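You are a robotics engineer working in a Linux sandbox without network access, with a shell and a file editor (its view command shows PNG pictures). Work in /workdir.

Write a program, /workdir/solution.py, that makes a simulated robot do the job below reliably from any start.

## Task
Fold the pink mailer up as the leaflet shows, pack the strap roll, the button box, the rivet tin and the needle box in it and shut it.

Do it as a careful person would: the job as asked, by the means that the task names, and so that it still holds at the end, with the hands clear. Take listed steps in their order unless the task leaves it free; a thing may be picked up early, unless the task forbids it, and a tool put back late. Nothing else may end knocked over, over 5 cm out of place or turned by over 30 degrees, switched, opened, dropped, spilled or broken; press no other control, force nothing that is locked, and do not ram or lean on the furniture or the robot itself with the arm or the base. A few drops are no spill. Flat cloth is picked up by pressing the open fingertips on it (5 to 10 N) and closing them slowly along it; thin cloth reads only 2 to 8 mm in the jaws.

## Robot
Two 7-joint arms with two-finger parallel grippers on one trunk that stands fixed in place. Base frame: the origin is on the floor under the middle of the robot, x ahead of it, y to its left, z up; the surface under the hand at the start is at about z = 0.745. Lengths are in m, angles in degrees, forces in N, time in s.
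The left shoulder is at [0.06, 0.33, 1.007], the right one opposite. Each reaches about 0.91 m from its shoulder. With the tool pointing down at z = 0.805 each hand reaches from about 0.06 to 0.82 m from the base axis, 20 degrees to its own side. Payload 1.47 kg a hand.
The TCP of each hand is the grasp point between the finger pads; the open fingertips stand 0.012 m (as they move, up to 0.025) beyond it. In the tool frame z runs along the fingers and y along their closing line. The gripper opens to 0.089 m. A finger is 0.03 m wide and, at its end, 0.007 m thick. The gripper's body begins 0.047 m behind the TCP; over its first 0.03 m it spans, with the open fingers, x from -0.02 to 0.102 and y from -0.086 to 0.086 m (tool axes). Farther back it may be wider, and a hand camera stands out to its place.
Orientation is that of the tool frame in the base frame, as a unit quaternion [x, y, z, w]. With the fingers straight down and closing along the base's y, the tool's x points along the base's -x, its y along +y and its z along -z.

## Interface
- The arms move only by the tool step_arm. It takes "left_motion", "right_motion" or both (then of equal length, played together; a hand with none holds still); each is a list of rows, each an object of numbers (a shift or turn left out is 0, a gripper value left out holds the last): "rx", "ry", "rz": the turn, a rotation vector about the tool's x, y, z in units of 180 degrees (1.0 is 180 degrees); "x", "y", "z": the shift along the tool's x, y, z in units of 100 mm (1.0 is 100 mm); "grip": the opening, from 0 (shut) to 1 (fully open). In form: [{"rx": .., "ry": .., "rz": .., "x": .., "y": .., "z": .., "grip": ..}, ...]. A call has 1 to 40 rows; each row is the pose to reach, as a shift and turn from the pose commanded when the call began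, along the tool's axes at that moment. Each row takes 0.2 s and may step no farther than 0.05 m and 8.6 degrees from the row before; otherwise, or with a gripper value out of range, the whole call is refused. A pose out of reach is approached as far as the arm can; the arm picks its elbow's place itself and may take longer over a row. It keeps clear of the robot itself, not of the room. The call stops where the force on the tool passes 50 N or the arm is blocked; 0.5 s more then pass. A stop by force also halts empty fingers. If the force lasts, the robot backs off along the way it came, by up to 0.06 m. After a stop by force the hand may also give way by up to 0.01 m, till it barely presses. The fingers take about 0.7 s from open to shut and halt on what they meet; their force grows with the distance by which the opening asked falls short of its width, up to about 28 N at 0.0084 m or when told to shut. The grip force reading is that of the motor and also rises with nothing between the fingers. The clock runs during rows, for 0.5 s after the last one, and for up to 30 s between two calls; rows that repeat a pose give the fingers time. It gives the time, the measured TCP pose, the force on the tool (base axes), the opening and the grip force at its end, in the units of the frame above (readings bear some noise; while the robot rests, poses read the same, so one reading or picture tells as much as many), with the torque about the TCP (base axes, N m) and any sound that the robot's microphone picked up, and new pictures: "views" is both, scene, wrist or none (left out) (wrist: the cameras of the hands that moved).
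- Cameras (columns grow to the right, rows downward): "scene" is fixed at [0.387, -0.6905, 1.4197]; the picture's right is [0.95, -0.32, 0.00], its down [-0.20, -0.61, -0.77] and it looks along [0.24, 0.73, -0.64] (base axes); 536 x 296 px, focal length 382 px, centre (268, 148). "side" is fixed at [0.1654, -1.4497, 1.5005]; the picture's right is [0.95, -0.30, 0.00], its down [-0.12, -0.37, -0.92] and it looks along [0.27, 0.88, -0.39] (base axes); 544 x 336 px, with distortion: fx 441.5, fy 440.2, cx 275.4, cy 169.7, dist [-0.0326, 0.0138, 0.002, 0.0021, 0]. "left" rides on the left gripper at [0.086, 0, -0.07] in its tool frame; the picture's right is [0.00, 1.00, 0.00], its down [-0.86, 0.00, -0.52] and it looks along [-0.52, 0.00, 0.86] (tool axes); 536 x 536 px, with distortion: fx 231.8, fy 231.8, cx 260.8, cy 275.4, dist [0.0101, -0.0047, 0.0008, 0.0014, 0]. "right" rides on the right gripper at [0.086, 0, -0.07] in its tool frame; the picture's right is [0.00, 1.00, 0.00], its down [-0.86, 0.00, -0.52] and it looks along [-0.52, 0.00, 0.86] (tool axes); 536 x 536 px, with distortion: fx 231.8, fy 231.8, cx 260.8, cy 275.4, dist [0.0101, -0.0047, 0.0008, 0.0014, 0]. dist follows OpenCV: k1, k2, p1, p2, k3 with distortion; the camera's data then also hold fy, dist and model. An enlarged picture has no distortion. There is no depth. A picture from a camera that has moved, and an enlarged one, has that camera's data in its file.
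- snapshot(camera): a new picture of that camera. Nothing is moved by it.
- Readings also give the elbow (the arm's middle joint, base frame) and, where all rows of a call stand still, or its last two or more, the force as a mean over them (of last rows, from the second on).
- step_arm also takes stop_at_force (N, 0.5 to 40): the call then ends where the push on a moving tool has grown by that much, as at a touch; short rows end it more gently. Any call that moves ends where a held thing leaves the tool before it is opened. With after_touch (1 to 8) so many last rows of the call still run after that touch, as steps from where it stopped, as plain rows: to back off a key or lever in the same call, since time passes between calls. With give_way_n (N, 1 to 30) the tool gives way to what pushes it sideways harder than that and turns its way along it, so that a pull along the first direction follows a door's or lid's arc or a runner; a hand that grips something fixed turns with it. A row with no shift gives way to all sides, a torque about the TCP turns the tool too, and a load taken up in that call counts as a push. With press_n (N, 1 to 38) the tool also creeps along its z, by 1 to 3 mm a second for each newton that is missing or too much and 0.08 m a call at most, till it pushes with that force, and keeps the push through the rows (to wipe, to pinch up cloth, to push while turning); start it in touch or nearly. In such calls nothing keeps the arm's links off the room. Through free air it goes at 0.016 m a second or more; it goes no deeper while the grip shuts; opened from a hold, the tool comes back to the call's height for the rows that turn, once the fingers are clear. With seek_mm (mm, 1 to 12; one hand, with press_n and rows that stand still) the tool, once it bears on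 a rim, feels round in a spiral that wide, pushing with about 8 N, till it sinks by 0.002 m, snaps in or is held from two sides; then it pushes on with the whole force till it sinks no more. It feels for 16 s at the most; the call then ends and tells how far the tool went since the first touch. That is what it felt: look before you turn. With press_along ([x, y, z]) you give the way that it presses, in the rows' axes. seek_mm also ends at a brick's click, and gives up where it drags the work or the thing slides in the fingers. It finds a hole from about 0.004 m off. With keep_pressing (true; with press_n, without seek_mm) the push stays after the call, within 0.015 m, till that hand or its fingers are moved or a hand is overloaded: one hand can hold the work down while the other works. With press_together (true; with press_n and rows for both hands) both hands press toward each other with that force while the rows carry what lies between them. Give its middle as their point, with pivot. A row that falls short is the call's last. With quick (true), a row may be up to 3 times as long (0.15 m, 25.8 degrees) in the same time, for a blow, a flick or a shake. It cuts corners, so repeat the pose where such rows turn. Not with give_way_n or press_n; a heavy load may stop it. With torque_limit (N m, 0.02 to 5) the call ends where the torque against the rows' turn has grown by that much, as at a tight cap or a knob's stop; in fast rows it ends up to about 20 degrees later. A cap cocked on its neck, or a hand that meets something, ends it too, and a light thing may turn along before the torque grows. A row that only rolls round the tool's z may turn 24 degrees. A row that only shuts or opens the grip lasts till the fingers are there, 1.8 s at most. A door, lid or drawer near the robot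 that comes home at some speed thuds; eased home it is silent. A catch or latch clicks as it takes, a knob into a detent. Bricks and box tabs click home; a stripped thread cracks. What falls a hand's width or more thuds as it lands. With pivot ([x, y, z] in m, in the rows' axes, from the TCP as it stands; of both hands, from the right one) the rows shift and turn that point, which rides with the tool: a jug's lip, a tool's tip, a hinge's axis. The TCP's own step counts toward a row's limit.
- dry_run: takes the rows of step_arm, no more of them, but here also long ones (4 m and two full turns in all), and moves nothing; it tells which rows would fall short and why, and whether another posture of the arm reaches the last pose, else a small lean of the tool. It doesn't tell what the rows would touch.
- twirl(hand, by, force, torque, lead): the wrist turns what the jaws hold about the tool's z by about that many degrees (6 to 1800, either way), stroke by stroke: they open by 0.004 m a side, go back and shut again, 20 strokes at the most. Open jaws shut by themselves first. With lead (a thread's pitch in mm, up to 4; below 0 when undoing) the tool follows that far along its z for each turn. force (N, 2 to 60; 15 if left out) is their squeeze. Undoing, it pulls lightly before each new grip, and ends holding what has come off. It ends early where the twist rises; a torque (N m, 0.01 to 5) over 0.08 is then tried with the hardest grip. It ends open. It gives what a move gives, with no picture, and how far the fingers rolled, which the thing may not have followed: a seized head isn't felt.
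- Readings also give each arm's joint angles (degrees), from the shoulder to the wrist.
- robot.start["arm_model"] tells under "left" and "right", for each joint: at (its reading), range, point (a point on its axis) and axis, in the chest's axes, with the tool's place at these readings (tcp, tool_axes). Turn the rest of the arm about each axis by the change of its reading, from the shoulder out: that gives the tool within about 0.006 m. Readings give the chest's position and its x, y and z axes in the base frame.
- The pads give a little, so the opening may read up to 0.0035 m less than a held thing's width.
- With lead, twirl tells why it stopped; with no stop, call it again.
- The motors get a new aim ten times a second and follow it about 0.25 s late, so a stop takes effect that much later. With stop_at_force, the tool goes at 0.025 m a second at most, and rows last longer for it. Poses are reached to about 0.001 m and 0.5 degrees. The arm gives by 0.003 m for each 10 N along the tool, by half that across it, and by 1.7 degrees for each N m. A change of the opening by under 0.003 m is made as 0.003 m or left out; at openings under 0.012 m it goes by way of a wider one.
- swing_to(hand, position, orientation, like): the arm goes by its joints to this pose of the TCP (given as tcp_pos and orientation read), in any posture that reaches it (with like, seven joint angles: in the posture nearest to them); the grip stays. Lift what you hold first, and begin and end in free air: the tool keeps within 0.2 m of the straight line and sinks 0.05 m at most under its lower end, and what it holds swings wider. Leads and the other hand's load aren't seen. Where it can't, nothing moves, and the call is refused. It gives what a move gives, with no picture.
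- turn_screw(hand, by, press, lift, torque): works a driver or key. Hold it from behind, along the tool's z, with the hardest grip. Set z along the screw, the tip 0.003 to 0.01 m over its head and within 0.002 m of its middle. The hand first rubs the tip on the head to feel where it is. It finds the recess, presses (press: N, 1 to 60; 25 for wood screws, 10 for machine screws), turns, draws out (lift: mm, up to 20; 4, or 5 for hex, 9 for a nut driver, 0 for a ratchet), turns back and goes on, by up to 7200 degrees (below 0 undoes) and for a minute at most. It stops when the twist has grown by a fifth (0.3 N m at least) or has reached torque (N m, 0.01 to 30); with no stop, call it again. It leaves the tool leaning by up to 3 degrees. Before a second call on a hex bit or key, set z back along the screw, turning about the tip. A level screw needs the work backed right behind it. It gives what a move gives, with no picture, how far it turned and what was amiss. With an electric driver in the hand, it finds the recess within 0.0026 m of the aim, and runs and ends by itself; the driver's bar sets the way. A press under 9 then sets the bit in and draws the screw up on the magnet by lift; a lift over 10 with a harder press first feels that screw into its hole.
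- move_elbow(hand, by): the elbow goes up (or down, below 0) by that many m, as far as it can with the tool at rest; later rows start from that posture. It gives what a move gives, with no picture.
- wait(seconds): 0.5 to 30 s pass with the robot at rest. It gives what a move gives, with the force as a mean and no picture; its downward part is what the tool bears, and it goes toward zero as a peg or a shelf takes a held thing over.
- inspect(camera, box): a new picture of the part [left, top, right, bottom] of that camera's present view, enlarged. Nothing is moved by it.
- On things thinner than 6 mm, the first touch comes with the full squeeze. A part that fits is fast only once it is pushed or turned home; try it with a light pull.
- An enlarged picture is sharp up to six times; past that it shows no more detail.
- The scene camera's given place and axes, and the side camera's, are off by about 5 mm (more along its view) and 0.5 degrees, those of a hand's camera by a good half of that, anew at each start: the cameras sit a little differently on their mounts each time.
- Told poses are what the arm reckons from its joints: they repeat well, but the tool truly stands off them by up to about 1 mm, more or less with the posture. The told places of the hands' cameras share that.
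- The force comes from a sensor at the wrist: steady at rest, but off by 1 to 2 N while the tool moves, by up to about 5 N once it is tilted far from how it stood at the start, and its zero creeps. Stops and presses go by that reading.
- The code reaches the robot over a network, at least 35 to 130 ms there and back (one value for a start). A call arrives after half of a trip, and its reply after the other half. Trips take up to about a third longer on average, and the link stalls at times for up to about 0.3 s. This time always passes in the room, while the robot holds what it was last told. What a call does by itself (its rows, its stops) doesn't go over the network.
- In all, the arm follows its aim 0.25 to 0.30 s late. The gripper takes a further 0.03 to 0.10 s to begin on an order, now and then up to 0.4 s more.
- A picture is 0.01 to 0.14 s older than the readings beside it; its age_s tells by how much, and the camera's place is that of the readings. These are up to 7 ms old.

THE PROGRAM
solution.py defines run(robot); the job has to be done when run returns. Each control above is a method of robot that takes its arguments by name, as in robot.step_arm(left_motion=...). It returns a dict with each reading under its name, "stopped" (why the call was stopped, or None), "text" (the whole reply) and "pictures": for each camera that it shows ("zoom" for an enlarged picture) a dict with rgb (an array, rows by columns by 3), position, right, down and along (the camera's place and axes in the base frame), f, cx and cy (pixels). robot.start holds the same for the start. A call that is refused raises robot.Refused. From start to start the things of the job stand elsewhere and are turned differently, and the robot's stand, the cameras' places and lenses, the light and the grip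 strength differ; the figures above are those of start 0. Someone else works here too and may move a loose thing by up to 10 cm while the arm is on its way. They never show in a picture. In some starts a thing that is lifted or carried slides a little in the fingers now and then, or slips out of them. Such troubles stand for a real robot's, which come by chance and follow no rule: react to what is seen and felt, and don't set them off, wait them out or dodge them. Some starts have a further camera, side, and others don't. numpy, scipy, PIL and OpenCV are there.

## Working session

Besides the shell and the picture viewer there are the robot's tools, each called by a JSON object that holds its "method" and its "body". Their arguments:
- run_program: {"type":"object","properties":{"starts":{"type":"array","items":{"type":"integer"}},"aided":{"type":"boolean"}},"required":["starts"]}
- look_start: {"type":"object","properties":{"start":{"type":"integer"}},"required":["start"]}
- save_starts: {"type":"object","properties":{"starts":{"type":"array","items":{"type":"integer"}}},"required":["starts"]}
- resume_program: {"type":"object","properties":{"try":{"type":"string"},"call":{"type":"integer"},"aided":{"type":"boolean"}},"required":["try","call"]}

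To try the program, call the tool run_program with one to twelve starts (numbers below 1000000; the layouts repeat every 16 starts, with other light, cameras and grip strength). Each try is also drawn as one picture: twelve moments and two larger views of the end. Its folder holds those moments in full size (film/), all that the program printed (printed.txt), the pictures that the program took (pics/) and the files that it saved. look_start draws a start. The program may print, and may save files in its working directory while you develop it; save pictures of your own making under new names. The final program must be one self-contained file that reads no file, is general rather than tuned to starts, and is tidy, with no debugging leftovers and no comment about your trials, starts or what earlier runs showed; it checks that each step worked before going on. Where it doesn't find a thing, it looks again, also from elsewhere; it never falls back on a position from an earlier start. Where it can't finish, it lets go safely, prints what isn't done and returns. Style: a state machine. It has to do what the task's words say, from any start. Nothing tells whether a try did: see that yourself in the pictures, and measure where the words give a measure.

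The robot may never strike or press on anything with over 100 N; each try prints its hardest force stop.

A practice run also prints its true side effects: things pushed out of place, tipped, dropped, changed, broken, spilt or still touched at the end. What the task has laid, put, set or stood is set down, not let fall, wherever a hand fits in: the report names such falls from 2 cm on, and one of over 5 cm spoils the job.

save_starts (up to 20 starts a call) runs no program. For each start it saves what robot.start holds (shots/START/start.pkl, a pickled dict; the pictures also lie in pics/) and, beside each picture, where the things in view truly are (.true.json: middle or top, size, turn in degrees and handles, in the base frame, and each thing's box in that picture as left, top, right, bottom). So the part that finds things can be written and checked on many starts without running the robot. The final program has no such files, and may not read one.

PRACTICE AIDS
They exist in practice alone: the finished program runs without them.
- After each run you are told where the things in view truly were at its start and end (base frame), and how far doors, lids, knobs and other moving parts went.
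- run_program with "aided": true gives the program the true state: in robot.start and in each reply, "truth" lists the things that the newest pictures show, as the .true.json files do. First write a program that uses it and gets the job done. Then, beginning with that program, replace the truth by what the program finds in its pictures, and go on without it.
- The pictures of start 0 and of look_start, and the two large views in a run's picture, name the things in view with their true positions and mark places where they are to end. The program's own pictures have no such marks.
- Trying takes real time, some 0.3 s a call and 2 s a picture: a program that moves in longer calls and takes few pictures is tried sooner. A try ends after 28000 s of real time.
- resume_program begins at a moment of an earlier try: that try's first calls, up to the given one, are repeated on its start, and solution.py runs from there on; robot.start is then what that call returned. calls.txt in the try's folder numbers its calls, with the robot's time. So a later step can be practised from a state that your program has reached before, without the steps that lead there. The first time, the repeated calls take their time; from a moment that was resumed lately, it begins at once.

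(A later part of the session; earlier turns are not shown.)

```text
truly, parts that move: pink mailer right front ear turns from 90 (shut) to 0 (open) degrees: -0 at the start, -0 to 168.7 on the way, 89.5 at the end; pink mailer right inner wall turns from 90 (shut) to 0 (open) degrees: 0 at the start, 0 to 108.5 on the way, 86.4 at the end; pink mailer right wall top turns from 90 (shut) to 0 (open) degrees: 0 at the start, 0 to 99.4 on the way, 93 at the end; pink mailer right outer wall turns from 90 (shut) to 0 (open) degrees: 0 at the start, 0 to 90.5 on the way, 89.6 at the end; pink mailer front wall turns from 90 (shut) to 0 (open) degrees: 0 at the start, 0 to 133.8 on the way, 89.2 at the end; pink mailer right back ear turns from 90 (shut) to 0 (open) degrees: 0 at the start, -10.9 to 158.1 on the way, 89.6 at the end; pink mailer left inner wall turns from 90 (shut) to 0 (open) degrees: 0 at the start, 0 to 108.4 on the way, 86.2 at the end; pink mailer left wall top turns from 90 (shut) to 0 (open) degrees: 0 at the start, 0 to 98.9 on the way, 93.1 at the end
443 fetch TROUBLE the item slipped out of the jaws
The mailer is folded, packed and shut.

start 110: the program ran to its end; ended at 571 s after 305 calls; force stops 0; side effects: none; picture: runs/071_start110/film.png
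truly, at the start (base frame, m): pink mailer middle [0.564, 0.084, 0.746], turned -67.0 degrees; strap roll middle [0.64, 0.409, 0.76], turned -82.0 degrees; pink mailer inside top [0.567, 0.086, 0.748], turned -67.0 degrees; button box middle [0.55, 0.4, 0.759], turned -87.0 degrees; rivet tin middle [0.636, -0.301, 0.759], turned -104.0 degrees; needle box middle [0.549, -0.275, 0.758], turned -109.0 degrees; pink mailer left inner wall middle [0.487, 0.268, 0.746], turned to 0.0 degrees (shut 90.0, open 0.0); pink mailer left wall top middle [0.5, 0.236, 0.746], turned to 0.0 degrees (shut 90.0, open 0.0); pink mailer left front ear middle [0.432, 0.162, 0.746], turned to -0.0 degrees (shut 90.0, open 0.0); pink mailer left outer wall middle [0.514, 0.204, 0.746], turned to 0.0 degrees (shut 90.0, open 0.0); pink mailer left back ear middle [0.601, 0.232, 0.746], turned to 0.0 degrees (shut 90.0, open 0.0); pink mailer front wall middle [0.478, 0.048, 0.746], turned to 0.0 degrees (shut 90.0, open 0.0); trim tray middle [0.595, 0.405, 0.75], turned -85.0 degrees; pink mailer back wall middle [0.65, 0.12, 0.746], turned to -0.0 degrees (shut 90.0, open 0.0); pink mailer left lid wing middle [0.692, 0.257, 0.746], turned to 0.0 degrees (shut 90.0, open 0.0); pink mailer lid middle [0.734, 0.155, 0.746], turned to -0.0 degrees (shut 90.0, open 0.0)
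truly, at the end (base frame, m): pink mailer middle [0.48, 0.068, 0.746], turned -93.0 degrees; strap roll middle [0.513, 0.097, 0.758], turned -126.0 degrees; pink mailer inside top [0.484, 0.068, 0.748], turned -93.0 degrees; button box middle [0.46, 0.106, 0.757], turned 85.0 degrees; rivet tin middle [0.511, 0.033, 0.757], turned -66.0 degrees; needle box middle [0.463, 0.033, 0.756], turned -92.0 degrees; pink mailer right wall top middle [0.474, -0.027, 0.809], turned to 93.1 degrees (shut 90.0, open 0.0); pink mailer left wall top middle [0.485, 0.163, 0.809], turned to 92.3 degrees (shut 90.0, open 0.0); pink mailer right front ear middle [0.44, -0.025, 0.777], turned to 89.5 degrees (shut 90.0, open 0.0); pink mailer left front ear middle [0.451, 0.165, 0.777], turned to 89.5 degrees (shut 90.0, open 0.0); pink mailer right outer wall middle [0.474, -0.03, 0.778], turned to 89.6 degrees (shut 90.0, open 0.0); pink mailer left outer wall middle [0.486, 0.166, 0.778], turned to 89.6 degrees (shut 90.0, open 0.0); pink mailer right lid wing middle [0.475, -0.017, 0.784], turned to 95.0 degrees (shut 90.0, open 0.0); pink mailer right inner wall middle [0.474, -0.023, 0.778], turned to 86.2 degrees (shut 90.0, open 0.0); pink mailer left lid wing middle [0.485, 0.152, 0.784], turned to 96.1 degrees (shut 90.0, open 0.0); pink mailer left inner wall middle [0.485, 0.159, 0.778], turned to 87.0 degrees (shut 90.0, open 0.0)
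truly, parts that move: pink mailer left inner wall turns from 90 (shut) to 0 (open) degrees: 0 at the start, 0 to 109.3 on the way, 87 at the end; pink mailer left wall top turns from 90 (shut) to 0 (open) degrees: 0 at the start, 0 to 96 on the way, 92.3 at the end; pink mailer left front ear turns from 90 (shut) to 0 (open) degrees: -0 at the start, -0 to 164.7 on the way, 89.5 at the end; pink mailer left outer wall turns from 90 (shut) to 0 (open) degrees: 0 at the start, 0 to 90.4 on the way, 89.6 at the end; pink mailer left back ear turns from 90 (shut) to 0 (open) degrees: 0 at the start, -23.4 to 154.8 on the way, 89.6 at the end; pink mailer front wall turns from 90 (shut) to 0 (open) degrees: 0 at the start, 0 to 134.1 on the way, 89.2 at the end; pink mailer back wall turns from 90 (shut) to 0 (open) degrees: -0 at the start, -0 to 146.2 on the way, 91.2 at the end; pink mailer left lid wing turns from 90 (shut) to 0 (open) degrees: 0 at the start, 0 to 168.3 on the way, 96.1 at the end
The mailer is folded, packed and shut.
```

```bash
cd /workdir; for n in 127 117 124; do echo "-- $n"; grep -E "item needle|TROUBLE|heard|left the|item strap|item rivet" runs/071_start$n/log.txt | grep -v "click" | awk -F'|' '{print $1, "|", $4}' | sed 's/array//' | cut -c1-210 | head -24; done
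```

```text
-- 127
377 item needle box (([ 569.3, -334.9,  750. ]), -4) e 0.9[[0.568, -0.335, 0.758]]  |  L -0.5 -0.4 -0.7 R 0.1 -0.1 -0.2 
378 item needle box (([ 581.8, -339.5,  750. ]), -5) e 1.9[[0.588, -0.343, 0.759]]  |  L -0.4 -0.4 -0.6 R -0.2 -0.3 0.4 
381 TROUBLE a finger came down on something beside the needle box  |  L -0.4 -0.3 -0.6 R 0.1 0.2 1.1 
408 item needle box (([ 596.2, -346.5,  750. ]), -7) e 0.9[[0.595, -0.347, 0.758]]  |  L -0.4 -0.3 -0.5 R -0.1 0.0 0.0 
410 item needle box (([ 596.3, -345.7,  750. ]), -7) e 1.4[[0.595, -0.347, 0.758]]  |  L -0.4 -0.2 -0.7 R -0.1 -0.1 0.5 
416 TROUBLE the item slipped out of the jaws  |  L -0.3 -0.5 -0.7 R 0.1 -0.5 0.0 stopped in row 3 (right hand): the held thing left the tool; the commanded pose is now the measured one
441 item needle box (([ 614. , -342.9,  750. ]), -14) e 0.8[[0.613, -0.343, 0.758]]  |  L -0.5 -0.4 -0.9 R -0.4 -0.5 -0.3 
442 item needle box (([ 613.9, -342.7,  750. ]), -14) e 1.1[[0.613, -0.343, 0.758]]  |  L -0.3 -0.3 -0.7 R 0.0 -0.4 -0.6 
444 TROUBLE a finger came down on something beside the needle box  |  L -0.3 -0.1 -0.9 R -0.9 -0.1 1.4 
470 item needle box (([ 614.4, -343.2,  750. ]), -14) e 0.9[[0.613, -0.343, 0.758]]  |  L -0.4 -0.1 -0.8 R -0.2 -0.4 -0.4 
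473 item needle box (([ 614.3, -342.3,  750. ]), -14) e 1.1[[0.613, -0.343, 0.758]]  |  L -0.4 -0.2 -1.0 R 0.0 -0.3 -0.1 
475 TROUBLE a finger came down on something beside the needle box  |  L -0.6 -0.2 -0.8 R -0.2 -0.4 0.5 
502 item needle box (([ 614. , -342.9,  750. ]), -14) e 0.9[[0.613, -0.343, 0.758]]  |  L -0.4 -0.1 -0.6 R 0.4 0.0 -0.2 
504 item needle box (([ 614.3, -342.3,  750. ]), -13) e 1.1[[0.613, -0.343, 0.758]]  |  L -0.5 0.0 -0.9 R 0.1 -0.4 -0.1 
506 TROUBLE a finger came down on something beside the needle box  |  L -0.6 -0.1 -0.8 R -0.1 -0.4 0.1 
-- 117
368 item needle box (([ 546.6, -327.2,  750. ]), -13) e 0.9[[0.546, -0.328, 0.758]]  |  L 0.0 0.5 -0.1 R -0.2 0.4 0.0 
369 item needle box (([ 546.3, -326.2,  750. ]), -14) e 1.2[[0.546, -0.328, 0.758]]  |  L -0.1 0.6 -0.2 R -0.2 0.3 -0.1 
372 TROUBLE a finger came down on something beside the needle box  |  L -0.2 0.3 -0.3 R -0.3 0.4 0.2 
401 item needle box (([ 577.5, -330.5,  750. ]), -9) e 1.0[[0.577, -0.332, 0.758]]  |  L -0.3 0.5 0.0 R -0.3 0.2 -0.3 
402 item needle box (([ 577.4, -330. ,  750. ]), -9) e 1.2[[0.577, -0.332, 0.758]]  |  L -0.4 0.5 -0.2 R -0.5 0.2 0.5 
404 TROUBLE a finger came down on something beside the needle box  |  L -0.5 0.4 -0.2 R -0.3 0.2 0.3 
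433 item needle box (([ 577.4, -330.4,  750. ]), -9) e 1.0[[0.577, -0.332, 0.758]]  |  L -0.4 0.9 -0.2 R -0.5 0.6 0.2 
434 item needle box (([ 577.1, -329.8,  750. ]), -9) e 1.2[[0.577, -0.332, 0.758]]  |  L -0.4 0.7 -0.3 R -0.5 0.4 0.4 
462 item strap roll (([653. , 358.4, 750. ]), 6) e 0.7[[0.653, 0.357, 0.76]]  |  L -0.4 0.7 -0.6 R -0.3 0.3 -0.2 
464 item strap roll (([652.7, 357.9, 750. ]), -10) e 0.8[[0.653, 0.357, 0.76]]  |  L -0.9 0.1 -0.8 R -0.3 0.1 -0.1 
494 item rivet tin (([ 640.8, -344.6,  750. ]), 1) e 0.2[[0.64, -0.346, 0.759]]  |  L -0.6 0.5 0.1 R -0.2 0.3 0.1 
496 item rivet tin (([ 640.1, -344.2,  750. ]), -3) e 0.3[[0.64, -0.346, 0.759]]  |  L -0.2 0.4 -0.2 R -0.1 0.1 0.0 
-- 124
376 item needle box (([ 462.8, -288.3,  750. ]), 11) e 0.9[[0.463, -0.287, 0.758]]  |  L -0.1 -0.2 0.0 R -0.2 0.3 0.1 
377 item needle box (([ 463.5, -287.7,  750. ]), 11) e 1.1[[0.463, -0.287, 0.758]]  |  L -0.4 -0.2 0.1 R -0.3 -0.6 0.0 
404 item strap roll (([540.9, 429.3, 750. ]), -2) e 0.5[[0.541, 0.429, 0.76]]  |  L -0.1 -0.7 0.0 R -0.1 -0.6 -0.8 
405 item strap roll (([540.4, 428.2, 750. ]), 0) e 0.6[[0.541, 0.429, 0.76]]  |  L 0.0 -0.6 0.7 R -0.1 -0.3 -0.6 
436 item rivet tin (([ 549.8, -266.3,  750. ]), 3) e 0.2[[0.551, -0.266, 0.759]]  |  L -0.2 -0.1 0.2 R 0.9 -0.6 -0.1 
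437 item rivet tin (([ 549.4, -265.4,  750. ]), 0) e 0.3[[0.551, -0.266, 0.759]]  |  L -0.1 -0.2 0.1 R 1.3 -0.2 0.4 
443 TROUBLE the item slipped out of the jaws  |  L -0.4 -0.5 0.2 R 0.7 -0.3 0.0 stopped in row 3 (right hand): the held thing left the tool; the commanded pose is now the measured one
468 item rivet tin (([ 551.2, -265.6,  750. ]), 1) e 0.3[[0.552, -0.266, 0.759]]  |  L -0.3 -0.4 -0.2 R 0.9 -0.2 0.7 
469 item rivet tin (([ 551. , -264.6,  750. ]), -2) e 0.3[[0.552, -0.266, 0.759]]  |  L -0.4 -0.5 0.2 R 0.8 -0.4 0.2 
554 wing over w 11.2  |  L -2.8 1.4 7.3 R -2.3 -2.7 -0.4 stopped in row 21 (right hand): the held thing left the tool; the commanded pose is now the measured one
```

```bash
cd /workdir; python3 dev/seat.py 071 | cut -c1-150
```

```text
071_103 r out-1.4 x-0:  R 50/99 S22.4 68/94 S9.2 108/72 D 101/80(-11.4,32.3) CLICK P 87/93
071_103 l out+0.8 x-1:  R 50/100 S23.6 64/97 S9.6 110/71 D 102/78(9.3,29.7) P 88/92 CLICK P /91
071_110 l out+1.3 x-0:  R 55/96 S20.4 80/86 S9.2 109/71 D 101/80(7.0,24.5) CLICK P 87/94
071_110 r out+1.5 x-0:  R 52/99 S19.9 83/84 S9.2 108/72 D 101/80(-9.6,27.4) CLICK P 86/94 P /
071_117 r out-1.4 x+1:  R 52/99 S22.8 66/96 S9.6 108/72 D 100/80(-9.6,28.2) CLICK P 88/91
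071_117 l out+1.0 x+0:  R 50/100 S23.2 66/96 S9.6 109/71 D 100/80(7.4,27.8) CLICK P 88/92 P /92
071_124 l out+1.1 x-1:  R 51/99 S23.9 66/96 S9.5 108/72 D 100/80(6.6,25.3) CLICK P 86/94
071_124 r out+2.8 x-2:  R 50/99 S22.9 73/91 S9.2 108/72 D 101/80(-8.5,24.4) CLICK P 86/94 P /93
071_127 r out+0.7 x+1:  R 51/99 S22.8 69/94 S9.5 109/71 D 101/80(-6.7,23.4) CLICK P 87/93
071_127 l out+0.5 x-1:  R 50/99 S23.1 67/95 S9.5 109/71 D 101/80(8.1,26.4) CLICK P 87/93
071_145 r out+1.1 x-2:  R 51/98 S22.4 71/92 S9.1 109/71 D 101/79(-10.5,31.1) P 88/91 CLICK
071_145 l out+0.5 x-2:  R 49/100 S22.7 68/94 S15.7 99/74 S9.1 109/71 D 102/78(11.3,30.9) P 86/94 CLICK P /93
071_153 r out-1.6 x-1:  R 49/99 S23.7 64/97 S9.6 108/72 D 101/80(-11.2,27.7) CLICK P 86/94
071_153 l out+1.8 x+2:  R 51/99 S24.0 66/96 S9.1 109/72 D 101/80(10.0,29.4) CLICK P 86/94 P /93
071_154 r out+2.4 x-1:  R 10/88 S33.6 15/92
071_154 r out+0.5 x-1:  R 55/98 S20.4 81/85 S9.2 108/72 D 100/80(-10.1,30.3) CLICK P 87/94
071_16 l out+0.6 x+0:  R 52/99 S22.4 71/92 S9.5 108/72 D 101/80(8.1,32.1) CLICK P 86/94
071_16 r out+1.6 x+0:  R 50/99 S22.1 74/90 S9.2 109/71 D 102/78(-10.1,30.2) P 88/91 CLICK P /91
071_21 r out-1.2 x-2:  R 51/99 S23.0 68/94 S16.0 99/74 S9.6 108/72 D 101/80(-8.9,26.2) CLICK P 88/92
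071_21 l out+0.4 x-1:  R 51/100 S24.0 65/97 S9.6 109/71 D 101/80(10.1,27.5) CLICK P 86/94 P /93
071_25 r out+2.3 x+0:  R 53/98 S22.8 68/94 S9.2 109/71 D 101/80(-7.5,26.2) CLICK P 86/94
071_25 l out+1.2 x+0:  R 52/100 S22.8 71/92 S9.5 107/73 D 101/80(9.6,28.2) CLICK P 86/94 P /
071_31 r out+0.3 x-1:  R 52/99 S22.3 73/91 S9.6 108/72 D 100/80(-7.4,27.0) CLICK P 89/91
071_31 l out+0.9 x-0:  R 52/99 S23.5 65/96 S9.3 108/72 D 101/80(8.0,27.7) CLICK P 86/94 P /93
```

```bash
cd /workdir; awk '$1>=225 && $1<=460' runs/071_start154/log.txt | cut -c1-215 | sed 's/stopped in row.*//' | head -40
```

```text
230 SEEN 462.9 11.9 y0.2 b=75 f=77 lbe=85 lfe=88 lo=43 rbe=81 rfe=94 mis 0.00 | f=77 lbe=86 lfe=89 lo=42 rfe=93 | 464 14 746 y0 t0 | L 0.1 0.3 0.4 R 0.2 0.3 -0.4 
235 SEEN 463.4 10.9 y0.2 b=74 f=88 lbe=85 lfe=88 lo=43 rbe=82 rfe=94 mis 0.00 | b=72 f=88 lbe=86 lfe=89 lo=42 rfe=93 | 464 14 747 y0 t0 | L -0.4 1.2 4.7 R 0.3 0.4 -0.4 
238 hoisted | f=62 lbe=86 lfe=89 lo=42 Z lbe=40 li=88 ri=30 | 457 14 774 y0 t26 | L -0.1 0.4 -0.1 R 0.4 0.0 -0.1 
239 scooped | f=62 lbe=86 lfe=89 lo=42 Z lbe=40 li=88 ri=30 | 457 14 774 y0 t26 | L 0.4 0.2 -0.6 R 0.4 0.1 -0.2 
248 SEEN 464.3 13.0 y-0.1 b=78 f=89 lbe=93 lfe=88 lo=43 rbe=80 rfe=93 ro=43 mis 0.00 | b=72 f=88 lbe=86 lfe=89 lo=42 rfe=93 | 464 14 747 y0 t0 | L -0.5 -1.1 2.5 R 0.3 0.3 -0.5 
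252 SEEN 463.1 11.6 y0.2 b=77 f=87 lbe=93 lfe=88 lo=43 rbe=82 rfe=94 ro=44 mis 0.00 | b=72 f=88 lbe=86 lfe=89 lo=42 rfe=93 | 464 14 746 y0 t0 | L -0.5 -0.3 2.4 R 0.1 0.3 -0.4 
260 righted | b=86 f=88 lbe=86 lfe=89 lo=42 rfe=93 Z b=32 lbe=32 li=68 ri=66 | 464 14 746 y0 t0 | L -0.5 0.8 2.6 R 0.8 -0.3 -0.1 
277 rolled | f=88 lbe=86 lfe=89 lo=42 rbe=93 rfe=97 ri=10 ro=91 rt=88 | 463 15 746 y0 t0 | L -1.2 3.5 1.1 R 1.6 -6.5 8.1 
279 squeezed w 33.6 | f=88 lbe=86 lfe=89 lo=42 rbe=89 rfe=93 ri=15 ro=88 rt=92 | 463 15 747 y0 t0 | L -1.4 2.9 1.3 R 0.4 3.1 13.8 
279 TROUBLE a side wall can't be squeezed shut | f=88 lbe=86 lfe=89 lo=42 rbe=89 rfe=93 ri=15 ro=88 rt=92 | 463 15 747 y0 t0 | L -1.4 2.9 1.3 R 0.4 3.1 13.8 
307 SEEN 464.6 14.6 y0.4 b=9 f=76 lbe=78 lfe=90 lo=43 ri=30 ro=45 rt=37 mis 0.01 | lfe=89 lo=42 rfe=93 ri=4 ro=51 rt=52 | 464 13 746 y0 t0 | L 0.3 0.1 0.3 R 0.0 0.3 -0.5 
312 SEEN 463.1 13.6 y1.0 b=-0 f=77 lbe=78 lfe=90 lo=43 ri=24 ro=47 rt=39 mis 0.01 | f=77 lbe=86 lfe=89 lo=42 rfe=93 ri=4 rt=52 | 464 13 746 y0 t0 | L 0.2 -0.1 0.1 R -0.1 0.3 -0.5 
318 SEEN 462.0 12.5 y1.6 b=-0 f=87 lbe=78 lfe=90 lo=43 ri=28 ro=49 rt=32 mis 0.01 | b=80 f=88 lbe=86 lfe=89 lo=42 rfe=93 ri=4 rt=52 | 463 13 747 y1 t0 | L 0.3 -1.5 2.7 R 0.2 0.3 -0.7 
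322 TROUBLE a hand ran into something | b=80 f=88 lbe=86 lfe=89 lo=42 rfe=93 | 463 14 747 y1 t0 | L 0.2 -0.4 0.2 R 0.6 0.3 3.3 
342 SEEN 462.7 9.5 y0.6 b=4 f=76 lbe=77 lfe=88 lo=41 ri=25 ro=49 rt=35 mis 0.01 | lfe=89 lo=42 rfe=93 ri=4 ro=50 rt=52 | 463 10 746 y1 t0 | L 0.0 0.1 0.1 R -0.1 0.4 -0.4 
350 SEEN 462.0 9.5 y1.0 b=4 f=76 lbe=77 lfe=88 lo=41 ri=25 ro=49 rt=35 mis 0.01 | f=77 lbe=86 lfe=89 lo=42 rfe=93 ri=4 ro=50 rt=52 | 463 10 746 y1 t0 | L 0.5 0.3 0.0 R 0.1 0.2 -0.5 
356 SEEN 461.4 10.2 y0.9 b=3 f=87 lbe=77 lfe=88 lo=41 ri=34 ro=50 rt=24 mis 0.01 | b=79 f=88 lbe=86 lfe=89 lo=42 rfe=93 ri=4 rt=52 | 462 10 746 y1 t0 | L 0.9 -0.1 0.8 R 0.0 0.5 -0.5 
362 TROUBLE a hand ran into something | b=78 f=88 lbe=86 lfe=89 lo=42 rfe=93 | 462 10 747 y1 t0 | L 0.3 -0.3 0.5 R -1.0 -0.1 3.2 
380 SEEN 462.1 9.3 y0.7 b=4 f=76 lbe=77 lfe=87 lo=41 ri=41 ro=51 rt=16 mis 0.01 | lfe=89 lo=42 rfe=93 ri=4 ro=50 rt=52 | 462 10 746 y1 t0 | L 0.2 0.6 0.1 R 0.3 0.4 -0.5 
388 SEEN 461.8 9.2 y1.0 b=4 f=76 lbe=77 lfe=87 lo=41 ri=41 ro=51 rt=16 mis 0.01 | f=77 lbe=86 lfe=89 lo=42 rfe=93 ri=4 ro=50 rt=52 | 462 10 746 y1 t0 | L 0.4 0.1 0.3 R 0.2 0.2 -0.7 
394 SEEN 460.1 8.6 y0.9 b=4 f=87 lbe=77 lfe=87 lo=41 ri=46 ro=52 rt=10 mis 0.01 | b=78 f=88 lbe=86 lfe=89 lo=42 rfe=93 ri=4 rt=52 | 461 9 747 y1 t0 | L 0.1 -0.5 0.8 R 0.1 0.3 -0.5 
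399 TROUBLE a hand ran into something | b=78 f=88 lbe=86 lfe=89 lo=42 rfe=93 | 461 9 747 y1 t0 | L 0.5 0.5 0.7 R 0.7 1.5 0.8 
417 SEEN 462.3 7.9 y0.8 b=6 f=77 lbe=77 lfe=88 lo=41 ri=60 ro=53 rt=-6 mis 0.01 | lfe=89 lo=42 rfe=93 ri=4 ro=50 rt=51 | 462 8 746 y1 t0 | L 0.0 0.1 0.4 R 0.0 0.4 -0.2 
423 SEEN 461.5 7.9 y1.0 b=6 f=76 lbe=77 lfe=88 lo=41 ri=62 ro=53 rt=-8 mis 0.01 | f=77 lbe=86 lfe=89 lo=42 rfe=93 ri=4 ro=50 rt=51 | 462 8 746 y1 t0 | L 0.1 0.1 0.0 R 0.0 0.3 -0.5 
429 SEEN 461.2 6.5 y0.9 b=6 f=87 lbe=77 lfe=88 lo=41 ri=60 ro=53 rt=-6 mis 0.01 | b=77 f=88 lbe=86 lfe=89 lo=42 rfe=93 ri=4 rt=51 | 462 7 747 y1 t0 | L -0.6 -0.8 4.4 R 0.0 0.2 -0.3 
441 righted | b=86 f=88 lbe=86 lfe=89 lo=42 rfe=93 ri=4 Z b=32 lbe=32 li=68 ri=84 | 461 8 746 y1 t0 | L -0.2 1.7 5.1 R 0.6 0.3 0.1 
457 rolled | f=88 lbe=86 lfe=89 lo=42 rbe=89 rfe=90 ri=55 ro=89 rt=98 | 461 7 746 y1 t0 | L -0.2 -0.3 2.7 R 0.3 1.3 0.5 
459 squeezed w 20.4 | f=88 lbe=86 lfe=89 lo=42 rbe=89 rfe=90 ri=81 ro=89 rt=85 | 461 7 746 y1 t0 | L 0.4 -2.7 2.1 R -1.5 5.5 9.3 
```

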